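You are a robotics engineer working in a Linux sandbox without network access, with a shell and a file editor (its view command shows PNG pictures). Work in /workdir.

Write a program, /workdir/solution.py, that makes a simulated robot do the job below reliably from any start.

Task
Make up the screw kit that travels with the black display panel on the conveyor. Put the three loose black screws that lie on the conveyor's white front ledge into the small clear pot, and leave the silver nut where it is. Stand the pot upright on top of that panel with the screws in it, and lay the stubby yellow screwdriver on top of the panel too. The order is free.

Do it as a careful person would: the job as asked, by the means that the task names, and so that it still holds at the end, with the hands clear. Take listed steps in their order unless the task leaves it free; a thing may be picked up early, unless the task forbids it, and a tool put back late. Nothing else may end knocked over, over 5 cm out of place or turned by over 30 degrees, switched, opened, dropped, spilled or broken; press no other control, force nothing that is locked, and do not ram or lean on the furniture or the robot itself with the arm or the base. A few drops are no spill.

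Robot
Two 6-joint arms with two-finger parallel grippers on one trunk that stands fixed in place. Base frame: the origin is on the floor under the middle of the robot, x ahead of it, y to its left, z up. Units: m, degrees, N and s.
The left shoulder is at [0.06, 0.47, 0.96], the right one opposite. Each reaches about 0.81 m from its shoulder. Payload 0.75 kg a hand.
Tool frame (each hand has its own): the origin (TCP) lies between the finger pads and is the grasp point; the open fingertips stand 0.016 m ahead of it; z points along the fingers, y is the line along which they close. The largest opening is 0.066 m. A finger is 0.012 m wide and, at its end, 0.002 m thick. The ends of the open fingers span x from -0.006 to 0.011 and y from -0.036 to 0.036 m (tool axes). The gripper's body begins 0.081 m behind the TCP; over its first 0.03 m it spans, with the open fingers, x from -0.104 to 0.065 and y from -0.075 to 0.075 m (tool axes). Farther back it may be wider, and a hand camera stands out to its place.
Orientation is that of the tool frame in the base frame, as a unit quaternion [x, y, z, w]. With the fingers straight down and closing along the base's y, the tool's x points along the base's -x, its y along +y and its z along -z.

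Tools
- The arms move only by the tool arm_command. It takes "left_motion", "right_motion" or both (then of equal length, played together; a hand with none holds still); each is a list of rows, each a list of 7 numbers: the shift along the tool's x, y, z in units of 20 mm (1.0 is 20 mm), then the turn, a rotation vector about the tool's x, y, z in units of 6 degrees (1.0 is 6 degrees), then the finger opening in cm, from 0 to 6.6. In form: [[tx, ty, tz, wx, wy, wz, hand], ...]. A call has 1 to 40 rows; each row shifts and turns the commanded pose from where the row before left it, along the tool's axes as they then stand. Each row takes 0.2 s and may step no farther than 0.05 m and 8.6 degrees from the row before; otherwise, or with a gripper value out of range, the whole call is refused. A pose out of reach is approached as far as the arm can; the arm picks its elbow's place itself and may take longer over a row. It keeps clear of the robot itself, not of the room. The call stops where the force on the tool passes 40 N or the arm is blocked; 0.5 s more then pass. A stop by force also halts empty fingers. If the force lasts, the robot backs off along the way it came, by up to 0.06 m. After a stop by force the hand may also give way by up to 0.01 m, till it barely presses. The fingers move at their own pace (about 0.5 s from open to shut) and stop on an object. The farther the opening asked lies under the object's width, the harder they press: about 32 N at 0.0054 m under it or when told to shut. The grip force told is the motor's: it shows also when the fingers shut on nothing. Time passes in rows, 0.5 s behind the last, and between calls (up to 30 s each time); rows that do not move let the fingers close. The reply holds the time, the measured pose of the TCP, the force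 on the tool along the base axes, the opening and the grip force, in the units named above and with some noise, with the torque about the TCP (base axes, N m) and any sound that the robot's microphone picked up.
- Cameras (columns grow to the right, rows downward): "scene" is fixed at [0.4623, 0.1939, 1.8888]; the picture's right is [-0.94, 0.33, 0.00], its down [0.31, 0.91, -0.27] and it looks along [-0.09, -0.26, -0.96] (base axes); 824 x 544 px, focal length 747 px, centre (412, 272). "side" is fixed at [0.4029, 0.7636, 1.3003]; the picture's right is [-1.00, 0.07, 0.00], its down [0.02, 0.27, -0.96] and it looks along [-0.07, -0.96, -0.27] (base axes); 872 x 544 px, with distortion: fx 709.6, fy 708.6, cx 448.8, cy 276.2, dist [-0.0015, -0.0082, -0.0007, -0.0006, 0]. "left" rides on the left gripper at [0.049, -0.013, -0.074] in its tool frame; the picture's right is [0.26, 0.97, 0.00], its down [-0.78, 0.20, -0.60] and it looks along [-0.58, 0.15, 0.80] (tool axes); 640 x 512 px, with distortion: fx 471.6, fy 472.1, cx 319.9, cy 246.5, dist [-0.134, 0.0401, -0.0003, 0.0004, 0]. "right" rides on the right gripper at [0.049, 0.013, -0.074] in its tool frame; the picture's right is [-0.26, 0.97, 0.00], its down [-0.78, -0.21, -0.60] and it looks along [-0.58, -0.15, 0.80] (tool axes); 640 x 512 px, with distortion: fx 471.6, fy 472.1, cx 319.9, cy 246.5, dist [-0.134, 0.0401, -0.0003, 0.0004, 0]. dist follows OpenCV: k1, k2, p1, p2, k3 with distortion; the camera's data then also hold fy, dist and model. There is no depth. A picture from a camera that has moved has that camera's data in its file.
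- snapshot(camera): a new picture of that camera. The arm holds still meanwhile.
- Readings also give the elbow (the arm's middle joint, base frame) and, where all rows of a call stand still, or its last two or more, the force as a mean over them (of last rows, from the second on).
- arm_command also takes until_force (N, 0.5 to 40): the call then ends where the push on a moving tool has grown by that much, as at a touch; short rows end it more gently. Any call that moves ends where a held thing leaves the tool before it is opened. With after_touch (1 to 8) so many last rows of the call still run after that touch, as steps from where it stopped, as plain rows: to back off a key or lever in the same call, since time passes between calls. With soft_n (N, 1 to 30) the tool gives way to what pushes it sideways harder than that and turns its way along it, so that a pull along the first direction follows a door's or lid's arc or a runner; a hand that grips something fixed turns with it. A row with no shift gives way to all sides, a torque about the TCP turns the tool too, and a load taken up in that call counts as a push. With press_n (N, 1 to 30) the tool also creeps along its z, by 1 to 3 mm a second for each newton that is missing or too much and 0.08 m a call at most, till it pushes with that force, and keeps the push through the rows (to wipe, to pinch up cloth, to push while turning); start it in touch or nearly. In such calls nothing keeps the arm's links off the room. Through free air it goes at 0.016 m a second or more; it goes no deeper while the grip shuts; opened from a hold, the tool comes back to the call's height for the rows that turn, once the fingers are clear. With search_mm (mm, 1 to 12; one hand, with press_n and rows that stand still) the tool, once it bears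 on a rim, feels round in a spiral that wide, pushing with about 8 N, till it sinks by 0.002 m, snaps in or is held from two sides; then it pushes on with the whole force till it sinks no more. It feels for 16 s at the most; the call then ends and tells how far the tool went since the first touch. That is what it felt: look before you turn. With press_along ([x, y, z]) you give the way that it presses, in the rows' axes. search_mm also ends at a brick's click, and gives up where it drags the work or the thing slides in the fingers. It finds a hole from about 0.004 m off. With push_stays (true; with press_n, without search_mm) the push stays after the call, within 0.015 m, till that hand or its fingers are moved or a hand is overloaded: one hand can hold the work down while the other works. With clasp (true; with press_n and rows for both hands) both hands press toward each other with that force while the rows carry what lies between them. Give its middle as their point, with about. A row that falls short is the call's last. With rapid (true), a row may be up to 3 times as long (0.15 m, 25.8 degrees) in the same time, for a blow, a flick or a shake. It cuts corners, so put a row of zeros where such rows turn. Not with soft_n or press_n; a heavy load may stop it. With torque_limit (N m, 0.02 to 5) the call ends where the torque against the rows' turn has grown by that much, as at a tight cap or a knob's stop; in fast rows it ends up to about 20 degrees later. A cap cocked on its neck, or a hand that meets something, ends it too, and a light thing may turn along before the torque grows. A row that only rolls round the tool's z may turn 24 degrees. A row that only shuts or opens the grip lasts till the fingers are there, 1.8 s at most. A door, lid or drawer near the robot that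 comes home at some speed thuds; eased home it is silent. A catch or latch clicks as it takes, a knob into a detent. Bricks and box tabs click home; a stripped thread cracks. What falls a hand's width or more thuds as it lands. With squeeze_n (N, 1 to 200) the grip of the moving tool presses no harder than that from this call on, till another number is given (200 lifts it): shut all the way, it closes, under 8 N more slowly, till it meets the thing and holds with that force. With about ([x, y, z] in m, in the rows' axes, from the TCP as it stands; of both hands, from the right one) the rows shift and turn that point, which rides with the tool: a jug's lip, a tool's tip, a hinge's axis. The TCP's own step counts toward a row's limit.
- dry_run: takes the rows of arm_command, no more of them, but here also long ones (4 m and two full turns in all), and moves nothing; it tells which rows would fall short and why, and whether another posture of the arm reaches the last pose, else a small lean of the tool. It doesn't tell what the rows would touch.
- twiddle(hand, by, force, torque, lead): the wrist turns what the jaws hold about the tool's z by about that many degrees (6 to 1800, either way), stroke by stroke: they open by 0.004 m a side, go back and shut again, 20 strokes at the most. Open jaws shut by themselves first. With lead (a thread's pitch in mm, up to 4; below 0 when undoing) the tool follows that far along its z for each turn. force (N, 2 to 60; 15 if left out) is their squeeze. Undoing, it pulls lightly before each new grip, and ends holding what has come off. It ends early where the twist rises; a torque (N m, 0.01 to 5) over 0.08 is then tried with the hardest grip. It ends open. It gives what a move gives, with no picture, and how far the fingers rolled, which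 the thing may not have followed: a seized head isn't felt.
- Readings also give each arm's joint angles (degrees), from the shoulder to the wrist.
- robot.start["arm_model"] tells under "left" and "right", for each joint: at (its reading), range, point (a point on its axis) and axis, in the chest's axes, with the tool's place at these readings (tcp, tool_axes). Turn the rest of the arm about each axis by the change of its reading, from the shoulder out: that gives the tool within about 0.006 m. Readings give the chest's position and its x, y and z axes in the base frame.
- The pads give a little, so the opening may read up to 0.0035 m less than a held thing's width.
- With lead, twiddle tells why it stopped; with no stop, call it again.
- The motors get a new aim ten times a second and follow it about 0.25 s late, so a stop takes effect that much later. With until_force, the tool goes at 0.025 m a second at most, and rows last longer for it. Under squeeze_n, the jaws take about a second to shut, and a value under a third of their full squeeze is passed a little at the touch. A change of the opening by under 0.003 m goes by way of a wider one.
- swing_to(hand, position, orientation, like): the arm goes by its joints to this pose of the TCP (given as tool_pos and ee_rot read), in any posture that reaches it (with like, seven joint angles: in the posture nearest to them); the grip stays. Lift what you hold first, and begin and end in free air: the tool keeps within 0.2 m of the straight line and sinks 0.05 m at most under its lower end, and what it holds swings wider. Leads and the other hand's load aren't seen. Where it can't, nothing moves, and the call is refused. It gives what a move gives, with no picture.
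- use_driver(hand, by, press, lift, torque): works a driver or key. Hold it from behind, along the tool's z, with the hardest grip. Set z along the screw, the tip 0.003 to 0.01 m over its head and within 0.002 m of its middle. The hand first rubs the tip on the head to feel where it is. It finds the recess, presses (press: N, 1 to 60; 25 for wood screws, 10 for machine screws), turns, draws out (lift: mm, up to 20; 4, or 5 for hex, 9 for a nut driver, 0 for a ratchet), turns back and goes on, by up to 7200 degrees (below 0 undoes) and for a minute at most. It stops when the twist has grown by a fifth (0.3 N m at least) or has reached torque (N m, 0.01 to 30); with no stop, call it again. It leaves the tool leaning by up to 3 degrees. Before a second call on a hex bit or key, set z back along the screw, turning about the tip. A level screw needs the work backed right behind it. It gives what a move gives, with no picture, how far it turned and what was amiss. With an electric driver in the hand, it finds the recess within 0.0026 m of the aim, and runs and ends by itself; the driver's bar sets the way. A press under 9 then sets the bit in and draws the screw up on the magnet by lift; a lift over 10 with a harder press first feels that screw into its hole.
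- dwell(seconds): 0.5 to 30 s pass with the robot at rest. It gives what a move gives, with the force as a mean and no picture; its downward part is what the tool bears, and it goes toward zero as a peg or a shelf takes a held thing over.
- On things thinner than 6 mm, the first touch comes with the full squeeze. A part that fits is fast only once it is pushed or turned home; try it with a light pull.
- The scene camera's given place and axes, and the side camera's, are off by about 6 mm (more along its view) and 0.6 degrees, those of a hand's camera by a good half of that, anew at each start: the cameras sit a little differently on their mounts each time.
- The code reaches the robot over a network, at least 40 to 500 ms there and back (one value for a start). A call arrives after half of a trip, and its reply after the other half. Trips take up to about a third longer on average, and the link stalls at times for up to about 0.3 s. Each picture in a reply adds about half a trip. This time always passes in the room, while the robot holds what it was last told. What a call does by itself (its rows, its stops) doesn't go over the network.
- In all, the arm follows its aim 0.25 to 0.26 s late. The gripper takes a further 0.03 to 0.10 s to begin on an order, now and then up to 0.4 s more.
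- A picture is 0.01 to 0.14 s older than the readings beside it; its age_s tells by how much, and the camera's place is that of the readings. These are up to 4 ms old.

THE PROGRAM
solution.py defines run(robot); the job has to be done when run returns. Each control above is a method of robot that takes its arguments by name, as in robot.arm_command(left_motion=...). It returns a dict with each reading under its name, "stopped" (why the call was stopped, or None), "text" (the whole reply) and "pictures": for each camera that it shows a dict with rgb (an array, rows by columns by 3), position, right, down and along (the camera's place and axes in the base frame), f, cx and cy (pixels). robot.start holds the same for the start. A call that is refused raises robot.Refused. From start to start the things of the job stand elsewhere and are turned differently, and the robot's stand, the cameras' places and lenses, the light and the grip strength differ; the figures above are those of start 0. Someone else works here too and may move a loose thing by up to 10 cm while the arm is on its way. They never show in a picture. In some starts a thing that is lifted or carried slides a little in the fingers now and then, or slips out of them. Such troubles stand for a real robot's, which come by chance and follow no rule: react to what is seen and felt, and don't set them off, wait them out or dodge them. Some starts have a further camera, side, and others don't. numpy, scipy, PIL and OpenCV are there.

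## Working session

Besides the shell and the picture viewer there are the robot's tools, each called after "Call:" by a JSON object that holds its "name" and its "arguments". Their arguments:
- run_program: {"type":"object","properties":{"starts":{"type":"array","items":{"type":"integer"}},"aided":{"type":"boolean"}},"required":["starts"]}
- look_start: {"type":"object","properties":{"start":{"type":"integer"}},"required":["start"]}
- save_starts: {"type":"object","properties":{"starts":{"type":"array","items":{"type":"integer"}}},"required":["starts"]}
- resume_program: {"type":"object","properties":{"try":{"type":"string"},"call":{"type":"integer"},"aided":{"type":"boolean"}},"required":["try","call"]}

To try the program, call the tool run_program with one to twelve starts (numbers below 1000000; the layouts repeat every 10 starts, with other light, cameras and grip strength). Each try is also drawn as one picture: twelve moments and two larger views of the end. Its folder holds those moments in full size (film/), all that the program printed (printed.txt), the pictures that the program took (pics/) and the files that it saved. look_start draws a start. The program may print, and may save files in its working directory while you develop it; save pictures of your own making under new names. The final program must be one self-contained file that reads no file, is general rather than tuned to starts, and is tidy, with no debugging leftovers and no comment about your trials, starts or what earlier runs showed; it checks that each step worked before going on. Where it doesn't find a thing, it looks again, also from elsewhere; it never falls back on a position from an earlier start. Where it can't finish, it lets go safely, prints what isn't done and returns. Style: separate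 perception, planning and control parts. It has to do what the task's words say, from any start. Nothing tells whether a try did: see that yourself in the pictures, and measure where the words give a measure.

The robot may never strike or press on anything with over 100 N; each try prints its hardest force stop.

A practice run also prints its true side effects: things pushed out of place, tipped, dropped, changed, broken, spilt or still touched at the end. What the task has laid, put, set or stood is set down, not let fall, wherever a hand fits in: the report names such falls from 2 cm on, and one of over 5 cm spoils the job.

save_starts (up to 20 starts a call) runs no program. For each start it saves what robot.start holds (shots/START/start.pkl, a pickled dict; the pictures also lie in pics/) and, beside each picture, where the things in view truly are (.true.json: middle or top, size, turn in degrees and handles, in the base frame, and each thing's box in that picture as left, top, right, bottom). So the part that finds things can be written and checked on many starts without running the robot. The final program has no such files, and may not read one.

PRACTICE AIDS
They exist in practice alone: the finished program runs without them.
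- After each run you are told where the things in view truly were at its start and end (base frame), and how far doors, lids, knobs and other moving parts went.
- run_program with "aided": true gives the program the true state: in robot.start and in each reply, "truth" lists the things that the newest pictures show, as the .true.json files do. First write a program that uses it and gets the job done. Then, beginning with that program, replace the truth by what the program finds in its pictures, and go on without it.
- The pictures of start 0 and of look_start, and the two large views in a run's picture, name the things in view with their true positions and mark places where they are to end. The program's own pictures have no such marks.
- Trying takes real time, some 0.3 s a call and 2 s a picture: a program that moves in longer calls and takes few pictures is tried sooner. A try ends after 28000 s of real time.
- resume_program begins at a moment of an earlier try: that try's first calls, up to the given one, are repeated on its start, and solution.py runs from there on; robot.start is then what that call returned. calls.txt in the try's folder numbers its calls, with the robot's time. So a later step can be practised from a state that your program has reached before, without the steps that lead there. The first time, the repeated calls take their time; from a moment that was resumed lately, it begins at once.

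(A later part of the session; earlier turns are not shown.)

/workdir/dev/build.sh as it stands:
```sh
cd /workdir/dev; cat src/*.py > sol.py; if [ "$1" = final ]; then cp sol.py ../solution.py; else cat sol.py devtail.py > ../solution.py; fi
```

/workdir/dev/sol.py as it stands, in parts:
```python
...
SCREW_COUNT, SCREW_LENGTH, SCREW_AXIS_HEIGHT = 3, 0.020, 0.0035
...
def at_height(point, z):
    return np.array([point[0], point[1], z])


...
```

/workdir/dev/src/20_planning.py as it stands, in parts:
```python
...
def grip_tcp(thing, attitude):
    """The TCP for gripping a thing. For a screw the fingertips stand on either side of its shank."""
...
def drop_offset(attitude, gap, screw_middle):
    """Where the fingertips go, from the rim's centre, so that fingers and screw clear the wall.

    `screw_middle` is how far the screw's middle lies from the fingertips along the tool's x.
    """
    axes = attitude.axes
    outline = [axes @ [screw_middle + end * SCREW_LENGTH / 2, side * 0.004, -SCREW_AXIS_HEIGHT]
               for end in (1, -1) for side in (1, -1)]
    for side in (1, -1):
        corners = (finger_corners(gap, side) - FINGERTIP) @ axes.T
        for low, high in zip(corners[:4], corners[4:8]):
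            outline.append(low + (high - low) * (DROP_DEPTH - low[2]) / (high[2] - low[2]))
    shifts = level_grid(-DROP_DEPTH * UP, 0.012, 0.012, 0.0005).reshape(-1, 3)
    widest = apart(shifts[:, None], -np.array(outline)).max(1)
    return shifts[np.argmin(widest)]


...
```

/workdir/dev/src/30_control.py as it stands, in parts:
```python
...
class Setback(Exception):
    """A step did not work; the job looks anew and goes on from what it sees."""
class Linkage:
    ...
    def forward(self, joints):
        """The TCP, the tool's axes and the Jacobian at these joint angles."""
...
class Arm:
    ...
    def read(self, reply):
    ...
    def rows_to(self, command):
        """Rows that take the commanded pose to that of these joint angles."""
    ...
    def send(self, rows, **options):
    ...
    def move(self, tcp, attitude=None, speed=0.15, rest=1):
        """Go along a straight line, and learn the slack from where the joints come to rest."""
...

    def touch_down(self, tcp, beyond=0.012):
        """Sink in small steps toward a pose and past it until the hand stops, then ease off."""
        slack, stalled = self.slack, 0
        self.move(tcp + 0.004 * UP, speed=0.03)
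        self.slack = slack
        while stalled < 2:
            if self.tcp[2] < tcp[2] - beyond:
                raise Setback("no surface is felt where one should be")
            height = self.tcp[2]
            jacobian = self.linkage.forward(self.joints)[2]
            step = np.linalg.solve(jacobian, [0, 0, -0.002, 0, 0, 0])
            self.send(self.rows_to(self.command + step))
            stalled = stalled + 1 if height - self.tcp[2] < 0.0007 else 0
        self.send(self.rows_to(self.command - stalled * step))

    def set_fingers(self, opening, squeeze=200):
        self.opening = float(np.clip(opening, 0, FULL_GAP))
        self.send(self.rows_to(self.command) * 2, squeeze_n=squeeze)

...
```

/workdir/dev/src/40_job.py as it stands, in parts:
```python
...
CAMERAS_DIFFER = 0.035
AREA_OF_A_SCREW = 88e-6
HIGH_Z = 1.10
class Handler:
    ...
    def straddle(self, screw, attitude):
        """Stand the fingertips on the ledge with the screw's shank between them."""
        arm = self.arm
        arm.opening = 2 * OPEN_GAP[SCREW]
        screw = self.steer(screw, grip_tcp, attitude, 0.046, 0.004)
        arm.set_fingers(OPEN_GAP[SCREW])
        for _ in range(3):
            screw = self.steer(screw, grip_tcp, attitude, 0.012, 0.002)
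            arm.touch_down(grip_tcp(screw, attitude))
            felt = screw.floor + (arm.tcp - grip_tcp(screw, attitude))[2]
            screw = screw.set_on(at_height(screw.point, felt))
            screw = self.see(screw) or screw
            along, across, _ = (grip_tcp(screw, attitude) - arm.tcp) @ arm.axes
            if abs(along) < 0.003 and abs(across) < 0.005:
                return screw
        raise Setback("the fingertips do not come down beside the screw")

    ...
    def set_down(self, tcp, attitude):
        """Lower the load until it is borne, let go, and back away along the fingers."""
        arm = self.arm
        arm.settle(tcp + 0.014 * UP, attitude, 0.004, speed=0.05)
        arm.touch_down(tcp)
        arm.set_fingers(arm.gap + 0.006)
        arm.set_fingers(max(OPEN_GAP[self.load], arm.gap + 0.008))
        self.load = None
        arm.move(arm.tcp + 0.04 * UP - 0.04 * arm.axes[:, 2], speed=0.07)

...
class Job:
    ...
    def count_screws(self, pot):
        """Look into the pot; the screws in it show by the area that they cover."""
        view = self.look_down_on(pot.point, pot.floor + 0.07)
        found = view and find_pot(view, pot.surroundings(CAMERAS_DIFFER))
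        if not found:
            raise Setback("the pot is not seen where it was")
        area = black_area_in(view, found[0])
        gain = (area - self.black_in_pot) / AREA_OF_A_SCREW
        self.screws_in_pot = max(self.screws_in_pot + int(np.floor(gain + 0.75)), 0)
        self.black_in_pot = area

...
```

```bash
cd /workdir/dev; python3 - <<'E'
p='src/30_control.py'; s=open(p).read()
old=s[s.index("    def touch_down("):s.index("    def set_fingers(")]
new='''    def touch_down(self, height):
        """Sink in small steps to about that height of the TCP, until the hand stops; then ease off."""
        slack, stalled = self.slack, 0
        self.move(at_height(self.tcp, min(height + 0.004, self.tcp[2] - 0.003)), speed=0.03)
        self.slack = slack
        step = np.linalg.solve(self.linkage.forward(self.joints)[2], [0, 0, -0.002, 0, 0, 0])
        while stalled < 2:
            before = self.tcp[2]
            if before < height - 0.012:
                raise Setback("no surface is felt where one should be")
            self.send(self.rows_to(self.command + step))
            stalled = stalled + 1 if before - self.tcp[2] < 0.0007 else 0
        self.send(self.rows_to(self.command - stalled * step))

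'''
s=s.replace(old,new); open(p,'w').write(s)
p='src/40_job.py'; s=open(p).read()
s=s.replace("arm.touch_down(grip_tcp(screw, attitude))","arm.touch_down(grip_tcp(screw, attitude)[2])").replace("arm.touch_down(tcp)","arm.touch_down(tcp[2])")
s=s.replace('''        gain = (area - self.black_in_pot) / AREA_OF_A_SCREW
        self.screws_in_pot = max(self.screws_in_pot + int(np.floor(gain + 0.75)), 0)
''','''        count = self.screws_in_pot + (area > self.black_in_pot + LEAST_AREA_ADDED)
        self.screws_in_pot = int(min(max(count, area // SCREW_AREA[1] + 1), area // SCREW_AREA[0]))
''').replace("AREA_OF_A_SCREW = 88e-6","SCREW_AREA, LEAST_AREA_ADDED = (45e-6, 115e-6), 12e-6")
open(p,'w').write(s)
p='src/20_planning.py'; s=open(p).read()
s=s.replace('''    `screw_middle` is how far the screw's middle lies from the fingertips along the tool's x.
    """
    axes = attitude.axes
    outline = [axes @ [screw_middle + end * SCREW_LENGTH / 2, side * 0.004, -SCREW_AXIS_HEIGHT]
''','''    `screw_middle` is how far the screw's middle lies from the fingertips along the tool's x.
    The screw gets more room than the fingers, since it would catch on the rim and they slide in.
    """
    axes, reach = attitude.axes, SCREW_LENGTH / 2 + 0.004
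    outline = [axes @ [screw_middle + end * reach, side * 0.004, -SCREW_AXIS_HEIGHT]
''')
open(p,'w').write(s)
E
sh build.sh
```

```text
(no output)
```

Call:
{"name": "run_program", "arguments": {"starts": [40,42,43,44,45,46,48,49,51,57,50,55], "aided": true}}

```text
start 40: the program ran to its end; ended at 357 s after 222 calls; force stops 0; side effects: none; picture: runs/011_start40/film.png
truly, at the start (base frame, m): black screw middle [0.373, -0.178, 0.903], turned -90.0 degrees; small pot middle [0.349, -0.094, 0.915], turned -158.0 degrees; black screw middle [0.373, -0.042, 0.903], turned -90.0 degrees; black screw middle [0.353, 0.032, 0.903], turned -90.0 degrees; display panel middle [0.562, -0.031, 1.011], turned -90.0 degrees; stubby screwdriver middle [0.357, 0.163, 0.916], turned -148.0 degrees; front panel screw middle [0.492, -0.076, 1.022], turned to 1440.0 degrees (shut 0.0, open 1440.0); conveyor roller middle [0.441, -0.2, 0.881], turned to 0.0 degrees (shut 0.0, open 360.0); conveyor roller middle [0.441, -0.149, 0.881], turned to 0.0 degrees (shut 0.0, open 360.0); conveyor roller middle [0.441, 0.46, 0.881], turned to 0.0 degrees (shut 0.0, open 360.0); conveyor roller middle [0.441, 0.511, 0.881], turned to 0.0 degrees (shut 0.0, open 360.0); conveyor roller middle [0.441, -0.251, 0.881], turned to 0.0 degrees (shut 0.0, open 360.0); conveyor roller middle [0.441, 0.41, 0.881], turned to 0.0 degrees (shut 0.0, open 360.0); conveyor roller middle [0.441, -0.098, 0.881], turned to 0.0 degrees (shut 0.0, open 360.0); conveyor roller middle [0.441, 0.562, 0.881], turned to 0.0 degrees (shut 0.0, open 360.0); conveyor roller middle [0.441, 0.359, 0.881], turned to 0.0 degrees (shut 0.0, open 360.0)
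truly, at the end (base frame, m): black screw middle [0.517, -0.015, 1.027], turned -22.0 degrees; small pot middle [0.517, -0.014, 1.035], turned -100.0 degrees; black screw middle [0.514, -0.014, 1.032], turned 138.0 degrees; black screw middle [0.517, -0.009, 1.032], turned -95.0 degrees; display panel middle [0.562, -0.031, 1.011], turned -90.0 degrees; stubby screwdriver middle [0.548, 0.104, 1.036], turned 168.0 degrees; conveyor roller middle [0.441, 0.46, 0.881], turned to 0.0 degrees (shut 0.0, open 360.0); conveyor roller middle [0.441, -0.454, 0.881], turned to 0.0 degrees (shut 0.0, open 360.0); conveyor roller middle [0.441, 0.511, 0.881], turned to 0.0 degrees (shut 0.0, open 360.0); conveyor roller middle [0.441, -0.505, 0.881], turned to 0.0 degrees (shut 0.0, open 360.0); conveyor roller middle [0.441, 0.41, 0.881], turned to 0.0 degrees (shut 0.0, open 360.0); conveyor roller middle [0.441, -0.403, 0.881], turned to 0.0 degrees (shut 0.0, open 360.0); conveyor roller middle [0.441, 0.562, 0.881], turned to 0.0 degrees (shut 0.0, open 360.0); conveyor roller middle [0.441, -0.556, 0.881], turned to -0.0 degrees (shut 0.0, open 360.0); steel nut middle [0.363, 0.27, 0.903], turned -90.0 degrees; conveyor roller middle [0.441, 0.359, 0.881], turned to 0.0 degrees (shut 0.0, open 360.0)
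truly, parts that move: front panel screw turns from 0 (shut) to 1440 (open) degrees: 1440 at the start, 1440 to 1440 on the way, 1440 at the end; conveyor roller turns from 0 (shut) to 360 (open) degrees: 0 at the start, 0 to 0 on the way, 0 at the end; conveyor roller turns from 0 (shut) to 360 (open) degrees: 0 at the start, 0 to 0 on the way, 0 at the end; conveyor roller turns from 0 (shut) to 360 (open) degrees: 0 at the start, 0 to 0 on the way, 0 at the end; conveyor roller turns from 0 (shut) to 360 (open) degrees: 0 at the start, 0 to 0 on the way, 0 at the end; conveyor roller turns from 0 (shut) to 360 (open) degrees: 0 at the start, 0 to 0 on the way, 0 at the end; conveyor roller turns from 0 (shut) to 360 (open) degrees: 0 at the start, 0 to 0 on the way, 0 at the end; conveyor roller turns from 0 (shut) to 360 (open) degrees: 0 at the start, 0 to 0 on the way, 0 at the end
Setback: the pot is not seen where it was
Setback: the pot is not seen where it was
Done: the pot with the screws and the screwdriver are on the panel

start 42: the program ran to its end; ended at 310 s after 183 calls; force stops 0; side effects: none; picture: runs/011_start42/film.png
truly, at the start (base frame, m): black screw middle [0.323, -0.078, 0.903], turned -90.0 degrees; small pot middle [0.332, -0.027, 0.915], turned -175.0 degrees; black screw middle [0.323, 0.058, 0.903], turned -90.0 degrees; black screw middle [0.303, 0.132, 0.903], turned -90.0 degrees; display panel middle [0.512, 0.069, 1.011], turned -90.0 degrees; stubby screwdriver middle [0.306, 0.263, 0.916], turned -148.0 degrees; conveyor roller middle [0.391, -0.456, 0.881], turned to -0.0 degrees (shut 0.0, open 360.0); conveyor roller middle [0.391, -0.506, 0.881], turned to -0.0 degrees (shut 0.0,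 open 360.0); conveyor roller middle [0.391, -0.405, 0.881], turned to 0.0 degrees (shut 0.0, open 360.0); conveyor roller middle [0.391, -0.557, 0.881], turned to -0.0 degrees (shut 0.0, open 360.0); conveyor roller middle [0.391, 0.205, 0.881], turned to 0.0 degrees (shut 0.0, open 360.0); conveyor roller middle [0.391, 0.256, 0.881], turned to 0.0 degrees (shut 0.0, open 360.0); steel nut middle [0.313, 0.37, 0.903], turned -90.0 degrees; conveyor roller middle [0.391, 0.154, 0.881], turned to 0.0 degrees (shut 0.0, open 360.0); conveyor roller middle [0.391, -0.354, 0.881], turned to 0.0 degrees (shut 0.0, open 360.0); conveyor roller middle [0.391, -0.608, 0.881], turned to -0.0 degrees (shut 0.0, open 360.0)
truly, at the end (base frame, m): black screw middle [0.492, 0.13, 1.027], turned -66.0 degrees; small pot middle [0.493, 0.131, 1.035], turned -144.0 degrees; black screw middle [0.495, 0.129, 1.031], turned -106.0 degrees; black screw middle [0.494, 0.137, 1.03], turned -90.0 degrees; display panel middle [0.512, 0.069, 1.011], turned -90.0 degrees; stubby screwdriver middle [0.533, 0.254, 1.036], turned 165.0 degrees; steel nut middle [0.313, 0.37, 0.903], turned -90.0 degrees; conveyor roller middle [0.391, -0.456, 0.881], turned to -0.0 degrees (shut 0.0, open 360.0); conveyor roller middle [0.391, -0.506, 0.881], turned to -0.0 degrees (shut 0.0, open 360.0); conveyor roller middle [0.391, 0.459, 0.881], turned to 0.0 degrees (shut 0.0, open 360.0); conveyor roller middle [0.391, 0.51, 0.881], turned to 0.0 degrees (shut 0.0, open 360.0); conveyor roller middle [0.391, 0.408, 0.881], turned to 0.0 degrees (shut 0.0, open 360.0); conveyor roller middle [0.391, -0.405, 0.881], turned to 0.0 degrees (shut 0.0, open 360.0); conveyor roller middle [0.391, -0.557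, 0.881], turned to -0.0 degrees (shut 0.0, open 360.0); conveyor roller middle [0.391, 0.56, 0.881], turned to 0.0 degrees (shut 0.0, open 360.0); conveyor roller middle [0.391, 0.357, 0.881], turned to 0.0 degrees (shut 0.0, open 360.0)
truly, parts that move: conveyor roller turns from 0 (shut) to 360 (open) degrees: -0 at the start, -0 to -0 on the way, -0 at the end; conveyor roller turns from 0 (shut) to 360 (open) degrees: -0 at the start, -0 to -0 on the way, -0 at the end; conveyor roller turns from 0 (shut) to 360 (open) degrees: 0 at the start, 0 to 0 on the way, 0 at the end; conveyor roller turns from 0 (shut) to 360 (open) degrees: -0 at the start, -0 to -0 on the way, -0 at the end; conveyor roller turns from 0 (shut) to 360 (open) degrees: 0 at the start, 0 to 0 on the way, 0 at the end; conveyor roller turns from 0 (shut) to 360 (open) degrees: 0 at the start, 0 to 0 on the way, 0 at the end; conveyor roller turns from 0 (shut) to 360 (open) degrees: 0 at the start, 0 to 0 on the way, -0 at the end; conveyor roller turns from 0 (shut) to 360 (open) degrees: 0 at the start, 0 to 0 on the way, 0 at the end
Done: the pot with the screws and the screwdriver are on the panel

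start 43: the program ran to its end; ended at 271 s after 178 calls; force stops 0; side effects: none; picture: runs/011_start43/film.png
truly, at the start (base frame, m): black screw middle [0.323, -0.128, 0.903], turned -90.0 degrees; small pot middle [0.305, -0.071, 0.915], turned -46.0 degrees; black screw middle [0.323, 0.008, 0.903], turned -90.0 degrees; black screw middle [0.303, 0.082, 0.903], turned -90.0 degrees; display panel middle [0.512, 0.019, 1.011], turned -90.0 degrees; stubby screwdriver middle [0.314, 0.254, 0.916], turned -155.0 degrees; front panel screw middle [0.442, -0.026, 1.022], turned to 1440.0 degrees (shut 0.0, open 1440.0); conveyor roller middle [0.391, -0.15, 0.881], turned to 0.0 degrees (shut 0.0, open 360.0); conveyor roller middle [0.391, -0.099, 0.881], turned to 0.0 degrees (shut 0.0, open 360.0); conveyor roller middle [0.391, 0.155, 0.881], turned to 0.0 degrees (shut 0.0, open 360.0); conveyor roller middle [0.391, 0.104, 0.881], turned to 0.0 degrees (shut 0.0, open 360.0); conveyor roller middle [0.391, -0.201, 0.881], turned to 0.0 degrees (shut 0.0, open 360.0); conveyor roller middle [0.391, -0.048, 0.881], turned to 0.0 degrees (shut 0.0, open 360.0); conveyor roller middle [0.391, 0.206, 0.881], turned to 0.0 degrees (shut 0.0, open 360.0); conveyor roller middle [0.391, 0.053, 0.881], turned to 0.0 degrees (shut 0.0, open 360.0); steel nut middle [0.313, 0.32, 0.903], turned -90.0 degrees
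truly, at the end (base frame, m): black screw middle [0.491, 0.069, 1.033], turned 63.0 degrees; small pot middle [0.487, 0.074, 1.035], turned -14.0 degrees; black screw middle [0.485, 0.076, 1.027], turned -62.0 degrees; black screw middle [0.489, 0.074, 1.031], turned 77.0 degrees; display panel middle [0.512, 0.019, 1.011], turned -90.0 degrees; stubby screwdriver middle [0.497, 0.159, 1.036], turned -175.0 degrees; steel nut middle [0.313, 0.32, 0.903], turned -90.0 degrees; conveyor roller middle [0.391, -0.455, 0.881], turned to 0.0 degrees (shut 0.0, open 360.0); conveyor roller middle [0.391, -0.506, 0.881], turned to -0.0 degrees (shut 0.0, open 360.0); conveyor roller middle [0.391, 0.46, 0.881], turned to 0.0 degrees (shut 0.0, open 360.0); conveyor roller middle [0.391, 0.51, 0.881], turned to 0.0 degrees (shut 0.0, open 360.0); conveyor roller middle [0.391, -0.404, 0.881], turned to 0.0 degrees (shut 0.0, open 360.0); conveyor roller middle [0.391, 0.409, 0.881], turned to 0.0 degrees (shut 0.0, open 360.0); conveyor roller middle [0.391, -0.556, 0.881], turned to -0.0 degrees (shut 0.0, open 360.0); conveyor roller middle [0.391, 0.561, 0.881], turned to 0.0 degrees (shut 0.0, open 360.0); conveyor roller middle [0.391, -0.353, 0.881], turned to 0.0 degrees (shut 0.0, open 360.0)
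truly, parts that move: front panel screw turns from 0 (shut) to 1440 (open) degrees: 1440 at the start, 1440 to 1440 on the way, 1440 at the end; conveyor roller turns from 0 (shut) to 360 (open) degrees: 0 at the start, 0 to 0 on the way, 0 at the end; conveyor roller turns from 0 (shut) to 360 (open) degrees: 0 at the start, 0 to 0 on the way, 0 at the end; conveyor roller turns from 0 (shut) to 360 (open) degrees: 0 at the start, 0 to 0 on the way, -0 at the end; conveyor roller turns from 0 (shut) to 360 (open) degrees: 0 at the start, 0 to 0 on the way, -0 at the end; conveyor roller turns from 0 (shut) to 360 (open) degrees: 0 at the start, 0 to 0 on the way, 0 at the end; conveyor roller turns from 0 (shut) to 360 (open) degrees: 0 at the start, 0 to 0 on the way, 0 at the end; conveyor roller turns from 0 (shut) to 360 (open) degrees: 0 at the start, 0 to 0 on the way, 0 at the end
Done: the pot with the screws and the screwdriver are on the panel

start 44: the program ran to its end; ended at 398 s after 210 calls; force stops 0; side effects: none; picture: runs/011_start44/film.png
truly, at the start (base frame, m): black screw middle [0.323, -0.128, 0.903], turned -90.0 degrees; small pot middle [0.329, -0.034, 0.915], turned -95.0 degrees; black screw middle [0.323, 0.008, 0.903], turned -90.0 degrees; black screw middle [0.303, 0.082, 0.903], turned -90.0 degrees; display panel middle [0.512, 0.019, 1.011], turned -90.0 degrees; stubby screwdriver middle [0.305, 0.159, 0.916], turned 145.0 degrees; front panel screw middle [0.442, -0.026, 1.022], turned to 1440.0 degrees (shut 0.0, open 1440.0); conveyor roller middle [0.391, 0.155, 0.881], turned to 0.0 degrees (shut 0.0, open 360.0); conveyor roller middle [0.391, 0.206, 0.881], turned to 0.0 degrees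 (shut 0.0, open 360.0); steel nut middle [0.313, 0.32, 0.903], turned -90.0 degrees; conveyor roller middle [0.391, 0.104, 0.881], turned to 0.0 degrees (shut 0.0, open 360.0); conveyor roller middle [0.391, 0.256, 0.881], turned to 0.0 degrees (shut 0.0, open 360.0); conveyor roller middle [0.391, -0.099, 0.881], turned to 0.0 degrees (shut 0.0, open 360.0); conveyor roller middle [0.391, -0.15, 0.881], turned to 0.0 degrees (shut 0.0, open 360.0); conveyor roller middle [0.391, 0.053, 0.881], turned to 0.0 degrees (shut 0.0, open 360.0); conveyor roller middle [0.391, -0.048, 0.881], turned to 0.0 degrees (shut 0.0, open 360.0)
truly, at the end (base frame, m): black screw middle [0.482, 0.042, 1.032], turned -116.0 degrees; small pot middle [0.484, 0.043, 1.035], turned -87.0 degrees; black screw middle [0.482, 0.041, 1.027], turned -63.0 degrees; black screw middle [0.488, 0.042, 1.031], turned 171.0 degrees; display panel middle [0.512, 0.019, 1.011], turned -90.0 degrees; stubby screwdriver middle [0.505, 0.139, 1.036], turned 165.0 degrees; steel nut middle [0.313, 0.32, 0.903], turned -90.0 degrees; conveyor roller middle [0.391, -0.455, 0.881], turned to 0.0 degrees (shut 0.0, open 360.0); conveyor roller middle [0.391, -0.506, 0.881], turned to -0.0 degrees (shut 0.0, open 360.0); conveyor roller middle [0.391, 0.46, 0.881], turned to 0.0 degrees (shut 0.0, open 360.0); conveyor roller middle [0.391, -0.404, 0.881], turned to 0.0 degrees (shut 0.0, open 360.0); conveyor roller middle [0.391, 0.409, 0.881], turned to 0.0 degrees (shut 0.0, open 360.0); conveyor roller middle [0.391, -0.556, 0.881], turned to -0.0 degrees (shut 0.0, open 360.0); conveyor roller middle [0.391, -0.353, 0.881], turned to 0.0 degrees (shut 0.0, open 360.0); conveyor roller middle [0.391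, 0.358, 0.881], turned to 0.0 degrees (shut 0.0, open 360.0); conveyor roller middle [0.391, -0.607, 0.881], turned to -0.0 degrees (shut 0.0, open 360.0)
truly, parts that move: front panel screw turns from 0 (shut) to 1440 (open) degrees: 1440 at the start, 1440 to 1440 on the way, 1440 at the end; conveyor roller turns from 0 (shut) to 360 (open) degrees: 0 at the start, -0.3 to 0.1 on the way, -0.3 at the end; conveyor roller turns from 0 (shut) to 360 (open) degrees: 0 at the start, 0 to 0 on the way, 0 at the end; conveyor roller turns from 0 (shut) to 360 (open) degrees: 0 at the start, -0.3 to 0.1 on the way, -0.3 at the end; conveyor roller turns from 0 (shut) to 360 (open) degrees: 0 at the start, 0 to 0 on the way, 0 at the end; conveyor roller turns from 0 (shut) to 360 (open) degrees: 0 at the start, -0.3 to 0 on the way, -0.3 at the end; conveyor roller turns from 0 (shut) to 360 (open) degrees: 0 at the start, -0.3 to 0 on the way, -0.3 at the end; conveyor roller turns from 0 (shut) to 360 (open) degrees: 0 at the start, -0.3 to 0.1 on the way, -0.3 at the end
Done: the pot with the screws and the screwdriver are on the panel

start 45: the program ran to its end; ended at 623 s after 313 calls; force stops 0; side effects: none; picture: runs/011_start45/film.png
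truly, at the start (base frame, m): black screw middle [0.373, -0.078, 0.903], turned -90.0 degrees; small pot middle [0.363, 0.006, 0.915], turned 40.0 degrees; black screw middle [0.373, 0.058, 0.903], turned -90.0 degrees; black screw middle [0.353, 0.132, 0.903], turned -90.0 degrees; display panel middle [0.562, 0.069, 1.011], turned -90.0 degrees; stubby screwdriver middle [0.339, 0.258, 0.916], turned -151.0 degrees; front panel screw middle [0.492, 0.024, 1.022], turned to 1440.0 degrees (shut 0.0, open 1440.0); conveyor roller middle [0.441, -0.456, 0.881], turned to -0.0 degrees (shut 0.0, open 360.0); conveyor roller middle [0.441, -0.506, 0.881], turned to -0.0 degrees (shut 0.0, open 360.0); conveyor roller middle [0.441, -0.405, 0.881], turned to 0.0 degrees (shut 0.0, open 360.0); conveyor roller middle [0.441, -0.557, 0.881], turned to -0.0 degrees (shut 0.0, open 360.0); conveyor roller middle [0.441, 0.205, 0.881], turned to 0.0 degrees (shut 0.0, open 360.0); conveyor roller middle [0.441, 0.154, 0.881], turned to 0.0 degrees (shut 0.0, open 360.0); conveyor roller middle [0.441, -0.354, 0.881], turned to 0.0 degrees (shut 0.0, open 360.0); conveyor roller middle [0.441, 0.256, 0.881], turned to 0.0 degrees (shut 0.0, open 360.0); conveyor roller middle [0.441, 0.103, 0.881], turned to 0.0 degrees (shut 0.0, open 360.0)
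truly, at the end (base frame, m): black screw middle [0.49, 0.193, 1.027], turned 96.0 degrees; small pot middle [0.492, 0.192, 1.035], turned 57.0 degrees; black screw middle [0.496, 0.195, 1.03], turned 52.0 degrees; black screw middle [0.488, 0.19, 1.031], turned 165.0 degrees; display panel middle [0.562, 0.068, 1.011], turned -90.0 degrees; stubby screwdriver middle [0.58, 0.196, 1.034], turned -73.0 degrees; steel nut middle [0.363, 0.37, 0.903], turned -90.0 degrees; conveyor roller middle [0.441, 0.459, 0.881], turned to 0.0 degrees (shut 0.0, open 360.0); conveyor roller middle [0.441, 0.51, 0.881], turned to 0.0 degrees (shut 0.0, open 360.0); conveyor roller middle [0.441, -0.456, 0.881], turned to -0.0 degrees (shut 0.0, open 360.0); conveyor roller middle [0.441, 0.408, 0.881], turned to 0.0 degrees (shut 0.0, open 360.0); conveyor roller middle [0.441, -0.506, 0.881], turned to -0.0 degrees (shut 0.0, open 360.0); conveyor roller middle [0.441, -0.405, 0.881], turned to 0.0 degrees (shut 0.0, open 360.0); conveyor roller middle [0.441, 0.56, 0.881], turned to 0.0 degrees (shut 0.0, open 360.0); conveyor roller middle [0.441, -0.557, 0.881], turned to -0.0 degrees (shut 0.0, open 360.0); conveyor roller middle [0.441, 0.357, 0.881], turned to 0.0 degrees (shut 0.0, open 360.0)
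truly, parts that move: front panel screw turns from 0 (shut) to 1440 (open) degrees: 1440 at the start, 1440 to 1440 on the way, 1440 at the end; conveyor roller turns from 0 (shut) to 360 (open) degrees: -0 at the start, -0 to -0 on the way, -0 at the end; conveyor roller turns from 0 (shut) to 360 (open) degrees: -0 at the start, -0 to -0 on the way, -0 at the end; conveyor roller turns from 0 (shut) to 360 (open) degrees: 0 at the start, 0 to 0 on the way, 0 at the end; conveyor roller turns from 0 (shut) to 360 (open) degrees: -0 at the start, -0 to -0 on the way, -0 at the end; conveyor roller turns from 0 (shut) to 360 (open) degrees: 0 at the start, -0.1 to 13.6 on the way, 7.2 at the end; conveyor roller turns from 0 (shut) to 360 (open) degrees: 0 at the start, -0.1 to 13.7 on the way, 7.2 at the end; conveyor roller turns from 0 (shut) to 360 (open) degrees: 0 at the start, 0 to 0 on the way, 0 at the end
Setback: the screwdriver is not seen where it was
Setback: the left arm was stopped in row 6 (left hand): the held thing left the tool; the commanded pose is now the measured one
Setback: the screwdriver is not seen where it was
Setback: the screw is not seen where it was
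Setback: the screw is not seen where it was
Setback: the screw is not seen where it was
Setback: the screw is not seen where it was
Setback: the screw is not seen where it was
Setback: the screw is not seen where it was
Setback: the screw is not seen where it was
Setback: the screw is not seen where it was
Setback: the screw is not seen where it was
Setback: the screw is not seen where it was
Setback: the screw is not seen where it was
Setback: the screw is not seen where it was
Setback: the screw is not seen where it was
Setback: the screw is not seen where it was
Setback: the screw is not seen where it was
Done: the pot with the screws and the screwdriver are on the panel

start 46: the program ran to its end; ended at 501 s after 296 calls; force stops 0; side effects: none; picture: runs/011_start46/film.png
truly, at the start (base frame, m): black screw middle [0.373, -0.178, 0.903], turned -90.0 degrees; small pot middle [0.374, -0.108, 0.915], turned -23.0 degrees; black screw middle [0.373, -0.042, 0.903], turned -90.0 degrees; black screw middle [0.353, 0.032, 0.903], turned -90.0 degrees; display panel middle [0.562, -0.031, 1.011], turned -90.0 degrees; stubby screwdriver middle [0.354, 0.101, 0.916], turned 138.0 degrees; front panel screw middle [0.492, -0.076, 1.022], turned to 1440.0 degrees (shut 0.0, open 1440.0); conveyor roller middle [0.441, 0.46, 0.881], turned to 0.0 degrees (shut 0.0, open 360.0); conveyor roller middle [0.441, 0.511, 0.881], turned to 0.0 degrees (shut 0.0, open 360.0); conveyor roller middle [0.441, 0.41, 0.881], turned to 0.0 degrees (shut 0.0, open 360.0); conveyor roller middle [0.441, 0.562, 0.881], turned to 0.0 degrees (shut 0.0, open 360.0); steel nut middle [0.363, 0.27, 0.903], turned -90.0 degrees; conveyor roller middle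 [0.441, 0.359, 0.881], turned to 0.0 degrees (shut 0.0, open 360.0); conveyor roller middle [0.441, -0.149, 0.881], turned to 0.0 degrees (shut 0.0, open 360.0); conveyor roller middle [0.441, -0.098, 0.881], turned to 0.0 degrees (shut 0.0, open 360.0); conveyor roller middle [0.441, 0.613, 0.881], turned to 0.0 degrees (shut 0.0, open 360.0)
truly, at the end (base frame, m): black screw middle [0.495, -0.007, 1.027], turned -114.0 degrees; small pot middle [0.496, -0.009, 1.035], turned -22.0 degrees; black screw middle [0.498, -0.013, 1.028], turned -100.0 degrees; black screw middle [0.499, -0.016, 1.031], turned 156.0 degrees; display panel middle [0.562, -0.031, 1.011], turned -90.0 degrees; stubby screwdriver middle [0.533, 0.106, 1.036], turned 165.0 degrees; conveyor roller middle [0.441, -0.454, 0.881], turned to 0.0 degrees (shut 0.0, open 360.0); conveyor roller middle [0.441, -0.505, 0.881], turned to 0.0 degrees (shut 0.0, open 360.0); conveyor roller middle [0.441, 0.46, 0.881], turned to 0.0 degrees (shut 0.0, open 360.0); conveyor roller middle [0.441, 0.511, 0.881], turned to 0.0 degrees (shut 0.0, open 360.0); conveyor roller middle [0.441, -0.403, 0.881], turned to 0.0 degrees (shut 0.0, open 360.0); conveyor roller middle [0.441, 0.41, 0.881], turned to 0.0 degrees (shut 0.0, open 360.0); conveyor roller middle [0.441, -0.556, 0.881], turned to -0.0 degrees (shut 0.0, open 360.0); conveyor roller middle [0.441, 0.562, 0.881], turned to 0.0 degrees (shut 0.0, open 360.0); steel nut middle [0.363, 0.27, 0.903], turned -90.0 degrees; conveyor roller middle [0.441, -0.352, 0.881], turned to 0.0 degrees (shut 0.0, open 360.0)
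truly, parts that move: front panel screw turns from 0 (shut) to 1440 (open) degrees: 1440 at the start, 1440 to 1440 on the way, 1440 at the end; conveyor roller turns from 0 (shut) to 360 (open) degrees: 0 at the start, 0 to 0 on the way, 0 at the end; conveyor roller turns from 0 (shut) to 360 (open) degrees: 0 at the start, 0 to 0 on the way, 0 at the end; conveyor roller turns from 0 (shut) to 360 (open) degrees: 0 at the start, 0 to 0 on the way, 0 at the end; conveyor roller turns from 0 (shut) to 360 (open) degrees: 0 at the start, 0 to 0 on the way, 0 at the end; conveyor roller turns from 0 (shut) to 360 (open) degrees: 0 at the start, 0 to 0 on the way, 0 at the end; conveyor roller turns from 0 (shut) to 360 (open) degrees: 0 at the start, 0 to 0.3 on the way, 0.3 at the end; conveyor roller turns from 0 (shut) to 360 (open) degrees: 0 at the start, 0 to 0.3 on the way, 0.3 at the end
Setback: the right arm was stopped in row 5 (right hand): the held thing left the tool; the commanded pose is now the measured one
Setback: the right arm was stopped in row 6 (right hand): the held thing left the tool; the commanded pose is now the measured one
Not done: only 2 of 3 screws were seen in the pot

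start 48: the program ran to its end; ended at 299 s after 199 calls; force stops 0; side effects: none; picture: runs/011_start48/film.png
truly, at the start (base frame, m): black screw middle [0.323, -0.078, 0.903], turned -90.0 degrees; small pot middle [0.303, -0.029, 0.915], turned 135.0 degrees; black screw middle [0.323, 0.058, 0.903], turned -90.0 degrees; black screw middle [0.303, 0.132, 0.903], turned -90.0 degrees; display panel middle [0.512, 0.069, 1.011], turned -90.0 degrees; stubby screwdriver middle [0.294, 0.232, 0.916], turned 30.0 degrees; front panel screw middle [0.442, 0.024, 1.022], turned to 1440.0 degrees (shut 0.0, open 1440.0); conveyor roller middle [0.391, -0.456, 0.881], turned to -0.0 degrees (shut 0.0, open 360.0); conveyor roller middle [0.391, -0.506, 0.881], turned to -0.0 degrees (shut 0.0, open 360.0); conveyor roller middle [0.391, -0.405, 0.881], turned to 0.0 degrees (shut 0.0, open 360.0); conveyor roller middle [0.391, -0.557, 0.881], turned to -0.0 degrees (shut 0.0, open 360.0); conveyor roller middle [0.391, -0.354, 0.881], turned to 0.0 degrees (shut 0.0, open 360.0); conveyor roller middle [0.391, 0.154, 0.881], turned to 0.0 degrees (shut 0.0, open 360.0); conveyor roller middle [0.391, 0.103, 0.881], turned to 0.0 degrees (shut 0.0, open 360.0); conveyor roller middle [0.391, -0.608, 0.881], turned to -0.0 degrees (shut 0.0, open 360.0); conveyor roller middle [0.391, 0.205, 0.881], turned to 0.0 degrees (shut 0.0, open 360.0)
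truly, at the end (base frame, m): black screw middle [0.499, 0.129, 1.027], turned -49.0 degrees; small pot middle [0.5, 0.129, 1.035], turned 165.0 degrees; black screw middle [0.497, 0.13, 1.032], turned 104.0 degrees; black screw middle [0.504, 0.132, 1.031], turned -172.0 degrees; display panel middle [0.512, 0.069, 1.011], turned -90.0 degrees; stubby screwdriver middle [0.527, 0.214, 1.036], turned 0.0 degrees; steel nut middle [0.313, 0.37, 0.903], turned -90.0 degrees; conveyor roller middle [0.391, -0.456, 0.881], turned to -0.0 degrees (shut 0.0, open 360.0); conveyor roller middle [0.391, 0.459, 0.881], turned to 0.0 degrees (shut 0.0, open 360.0); conveyor roller middle [0.391, -0.506, 0.881], turned to -0.0 degrees (shut 0.0, open 360.0); conveyor roller middle [0.391, 0.51, 0.881], turned to 0.0 degrees (shut 0.0, open 360.0); conveyor roller middle [0.391, -0.405, 0.881], turned to 0.0 degrees (shut 0.0, open 360.0); conveyor roller middle [0.391, 0.408, 0.881], turned to 0.0 degrees (shut 0.0, open 360.0); conveyor roller middle [0.391, -0.557, 0.881], turned to -0.0 degrees (shut 0.0, open 360.0); conveyor roller middle [0.391, 0.56, 0.881], turned to 0.0 degrees (shut 0.0, open 360.0); conveyor roller middle [0.391, -0.354, 0.881], turned to 0.0 degrees (shut 0.0, open 360.0)
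truly, parts that move: front panel screw turns from 0 (shut) to 1440 (open) degrees: 1440 at the start, 1440 to 1440 on the way, 1440 at the end; conveyor roller turns from 0 (shut) to 360 (open) degrees: -0 at the start, -0 to -0 on the way, -0 at the end; conveyor roller turns from 0 (shut) to 360 (open) degrees: -0 at the start, -0 to -0 on the way, -0 at the end; conveyor roller turns from 0 (shut) to 360 (open) degrees: 0 at the start, 0 to 0 on the way, 0 at the end; conveyor roller turns from 0 (shut) to 360 (open) degrees: -0 at the start, -0 to -0 on the way, -0 at the end; conveyor roller turns from 0 (shut) to 360 (open) degrees: 0 at the start, 0 to 0 on the way, 0 at the end; conveyor roller turns from 0 (shut) to 360 (open) degrees: 0 at the start, -0.2 to 0 on the way, -0.2 at the end; conveyor roller turns from 0 (shut) to 360 (open) degrees: 0 at the start, -0.2 to 0 on the way, -0.2 at the end
Done: the pot with the screws and the screwdriver are on the panel

start 49: the program ran to its end; ended at 293 s after 196 calls; force stops 0; side effects: none; picture: runs/011_start49/film.png
truly, at the start (base frame, m): black screw middle [0.323, -0.178, 0.903], turned -90.0 degrees; small pot middle [0.306, -0.095, 0.915], turned 26.0 degrees; black screw middle [0.323, -0.042, 0.903], turned -90.0 degrees; black screw middle [0.303, 0.032, 0.903], turned -90.0 degrees; display panel middle [0.512, -0.031, 1.011], turned -90.0 degrees; stubby screwdriver middle [0.283, 0.133, 0.916], turned -126.0 degrees; front panel screw middle [0.442, -0.076, 1.022], turned to 1440.0 degrees (shut 0.0, open 1440.0); conveyor roller middle [0.391, 0.46, 0.881], turned to 0.0 degrees (shut 0.0, open 360.0); conveyor roller middle [0.391, 0.511, 0.881],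 turned to 0.0 degrees (shut 0.0, open 360.0); conveyor roller middle [0.391, -0.2, 0.881], turned to 0.0 degrees (shut 0.0, open 360.0); conveyor roller middle [0.391, -0.149, 0.881], turned to 0.0 degrees (shut 0.0, open 360.0); conveyor roller middle [0.391, 0.41, 0.881], turned to 0.0 degrees (shut 0.0, open 360.0); conveyor roller middle [0.391, -0.251, 0.881], turned to 0.0 degrees (shut 0.0, open 360.0); conveyor roller middle [0.391, 0.562, 0.881], turned to 0.0 degrees (shut 0.0, open 360.0); conveyor roller middle [0.391, -0.098, 0.881], turned to 0.0 degrees (shut 0.0, open 360.0); conveyor roller middle [0.391, 0.359, 0.881], turned to 0.0 degrees (shut 0.0, open 360.0)
truly, at the end (base frame, m): black screw middle [0.489, 0.015, 1.027], turned -56.0 degrees; small pot middle [0.492, 0.015, 1.035], turned 45.0 degrees; black screw middle [0.489, 0.017, 1.032], turned -167.0 degrees; black screw middle [0.495, 0.017, 1.031], turned 60.0 degrees; display panel middle [0.511, -0.036, 1.011], turned -90.0 degrees; stubby screwdriver middle [0.484, 0.108, 1.036], turned 159.0 degrees; conveyor roller middle [0.391, -0.454, 0.881], turned to 0.0 degrees (shut 0.0, open 360.0); conveyor roller middle [0.391, 0.46, 0.881], turned to 0.0 degrees (shut 0.0, open 360.0); conveyor roller middle [0.391, -0.505, 0.881], turned to 0.0 degrees (shut 0.0, open 360.0); conveyor roller middle [0.391, 0.511, 0.881], turned to 0.0 degrees (shut 0.0, open 360.0); conveyor roller middle [0.391, -0.403, 0.881], turned to 0.0 degrees (shut 0.0, open 360.0); conveyor roller middle [0.391, 0.41, 0.881], turned to 0.0 degrees (shut 0.0, open 360.0); conveyor roller middle [0.391, -0.556, 0.881], turned to -0.0 degrees (shut 0.0, open 360.0); conveyor roller middle [0.391, 0.359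, 0.881], turned to 0.0 degrees (shut 0.0, open 360.0); conveyor roller middle [0.391, -0.352, 0.881], turned to 0.0 degrees (shut 0.0, open 360.0); conveyor roller middle [0.391, -0.606, 0.881], turned to -0.0 degrees (shut 0.0, open 360.0)
truly, parts that move: front panel screw turns from 0 (shut) to 1440 (open) degrees: 1440 at the start, 1440 to 1440 on the way, 1440 at the end; conveyor roller turns from 0 (shut) to 360 (open) degrees: 0 at the start, 0 to 0 on the way, 0 at the end; conveyor roller turns from 0 (shut) to 360 (open) degrees: 0 at the start, 0 to 0 on the way, 0 at the end; conveyor roller turns from 0 (shut) to 360 (open) degrees: 0 at the start, 0 to 0 on the way, 0 at the end; conveyor roller turns from 0 (shut) to 360 (open) degrees: 0 at the start, -0.4 to 12 on the way, 12 at the end; conveyor roller turns from 0 (shut) to 360 (open) degrees: 0 at the start, 0 to 0 on the way, 0 at the end; conveyor roller turns from 0 (shut) to 360 (open) degrees: 0 at the start, 0 to 0 on the way, 0 at the end; conveyor roller turns from 0 (shut) to 360 (open) degrees: 0 at the start, 0 to 0 on the way, 0 at the end
Done: the pot with the screws and the screwdriver are on the panel

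start 51: the program ran to its end; ended at 347 s after 249 calls; force stops 0; side effects: none; picture: runs/011_start51/film.png
truly, at the start (base frame, m): black screw middle [0.323, -0.128, 0.903], turned -90.0 degrees; small pot middle [0.321, -0.043, 0.915], turned -31.0 degrees; black screw middle [0.323, 0.008, 0.903], turned -90.0 degrees; black screw middle [0.303, 0.082, 0.903], turned -90.0 degrees; display panel middle [0.512, 0.019, 1.011], turned -90.0 degrees; stubby screwdriver middle [0.31, 0.206, 0.916], turned 14.0 degrees; front panel screw middle [0.442, -0.026, 1.022], turned to 1440.0 degrees (shut 0.0, open 1440.0); conveyor roller middle [0.391, -0.455, 0.881], turned to 0.0 degrees (shut 0.0, open 360.0); conveyor roller middle [0.391, -0.506, 0.881], turned to -0.0 degrees (shut 0.0, open 360.0); conveyor roller middle [0.391, -0.404, 0.881], turned to 0.0 degrees (shut 0.0, open 360.0); conveyor roller middle [0.391, -0.556, 0.881], turned to -0.0 degrees (shut 0.0, open 360.0); conveyor roller middle [0.391, -0.353, 0.881], turned to 0.0 degrees (shut 0.0, open 360.0); conveyor roller middle [0.391, 0.104, 0.881], turned to 0.0 degrees (shut 0.0, open 360.0); conveyor roller middle [0.391, 0.155, 0.881], turned to 0.0 degrees (shut 0.0, open 360.0); conveyor roller middle [0.391, -0.607, 0.881], turned to -0.0 degrees (shut 0.0, open 360.0); conveyor roller middle [0.391, 0.053, 0.881], turned to 0.0 degrees (shut 0.0, open 360.0)
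truly, at the end (base frame, m): black screw middle [0.5, 0.1, 1.028], turned -78.0 degrees; small pot middle [0.502, 0.1, 1.035], turned -7.0 degrees; black screw middle [0.497, 0.102, 1.032], turned -136.0 degrees; black screw middle [0.505, 0.097, 1.029], turned -76.0 degrees; display panel middle [0.512, 0.019, 1.011], turned -90.0 degrees; stubby screwdriver middle [0.532, 0.189, 1.036], turned -1.0 degrees; conveyor roller middle [0.391, -0.455, 0.881], turned to 0.0 degrees (shut 0.0, open 360.0); conveyor roller middle [0.391, -0.506, 0.881], turned to -0.0 degrees (shut 0.0, open 360.0); steel nut middle [0.313, 0.32, 0.903], turned -90.0 degrees; conveyor roller middle [0.391, 0.46, 0.881], turned to 0.0 degrees (shut 0.0, open 360.0); conveyor roller middle [0.391, 0.51, 0.881], turned to 0.0 degrees (shut 0.0, open 360.0); conveyor roller middle [0.391, -0.404, 0.881], turned to 0.0 degrees (shut 0.0, open 360.0); conveyor roller middle [0.391, 0.409, 0.881], turned to 0.0 degrees (shut 0.0, open 360.0); conveyor roller middle [0.391, -0.556, 0.881], turned to -0.0 degrees (shut 0.0, open 360.0); conveyor roller middle [0.391, 0.561, 0.881], turned to 0.0 degrees (shut 0.0, open 360.0); conveyor roller middle [0.391, -0.353, 0.881], turned to 0.0 degrees (shut 0.0, open 360.0)
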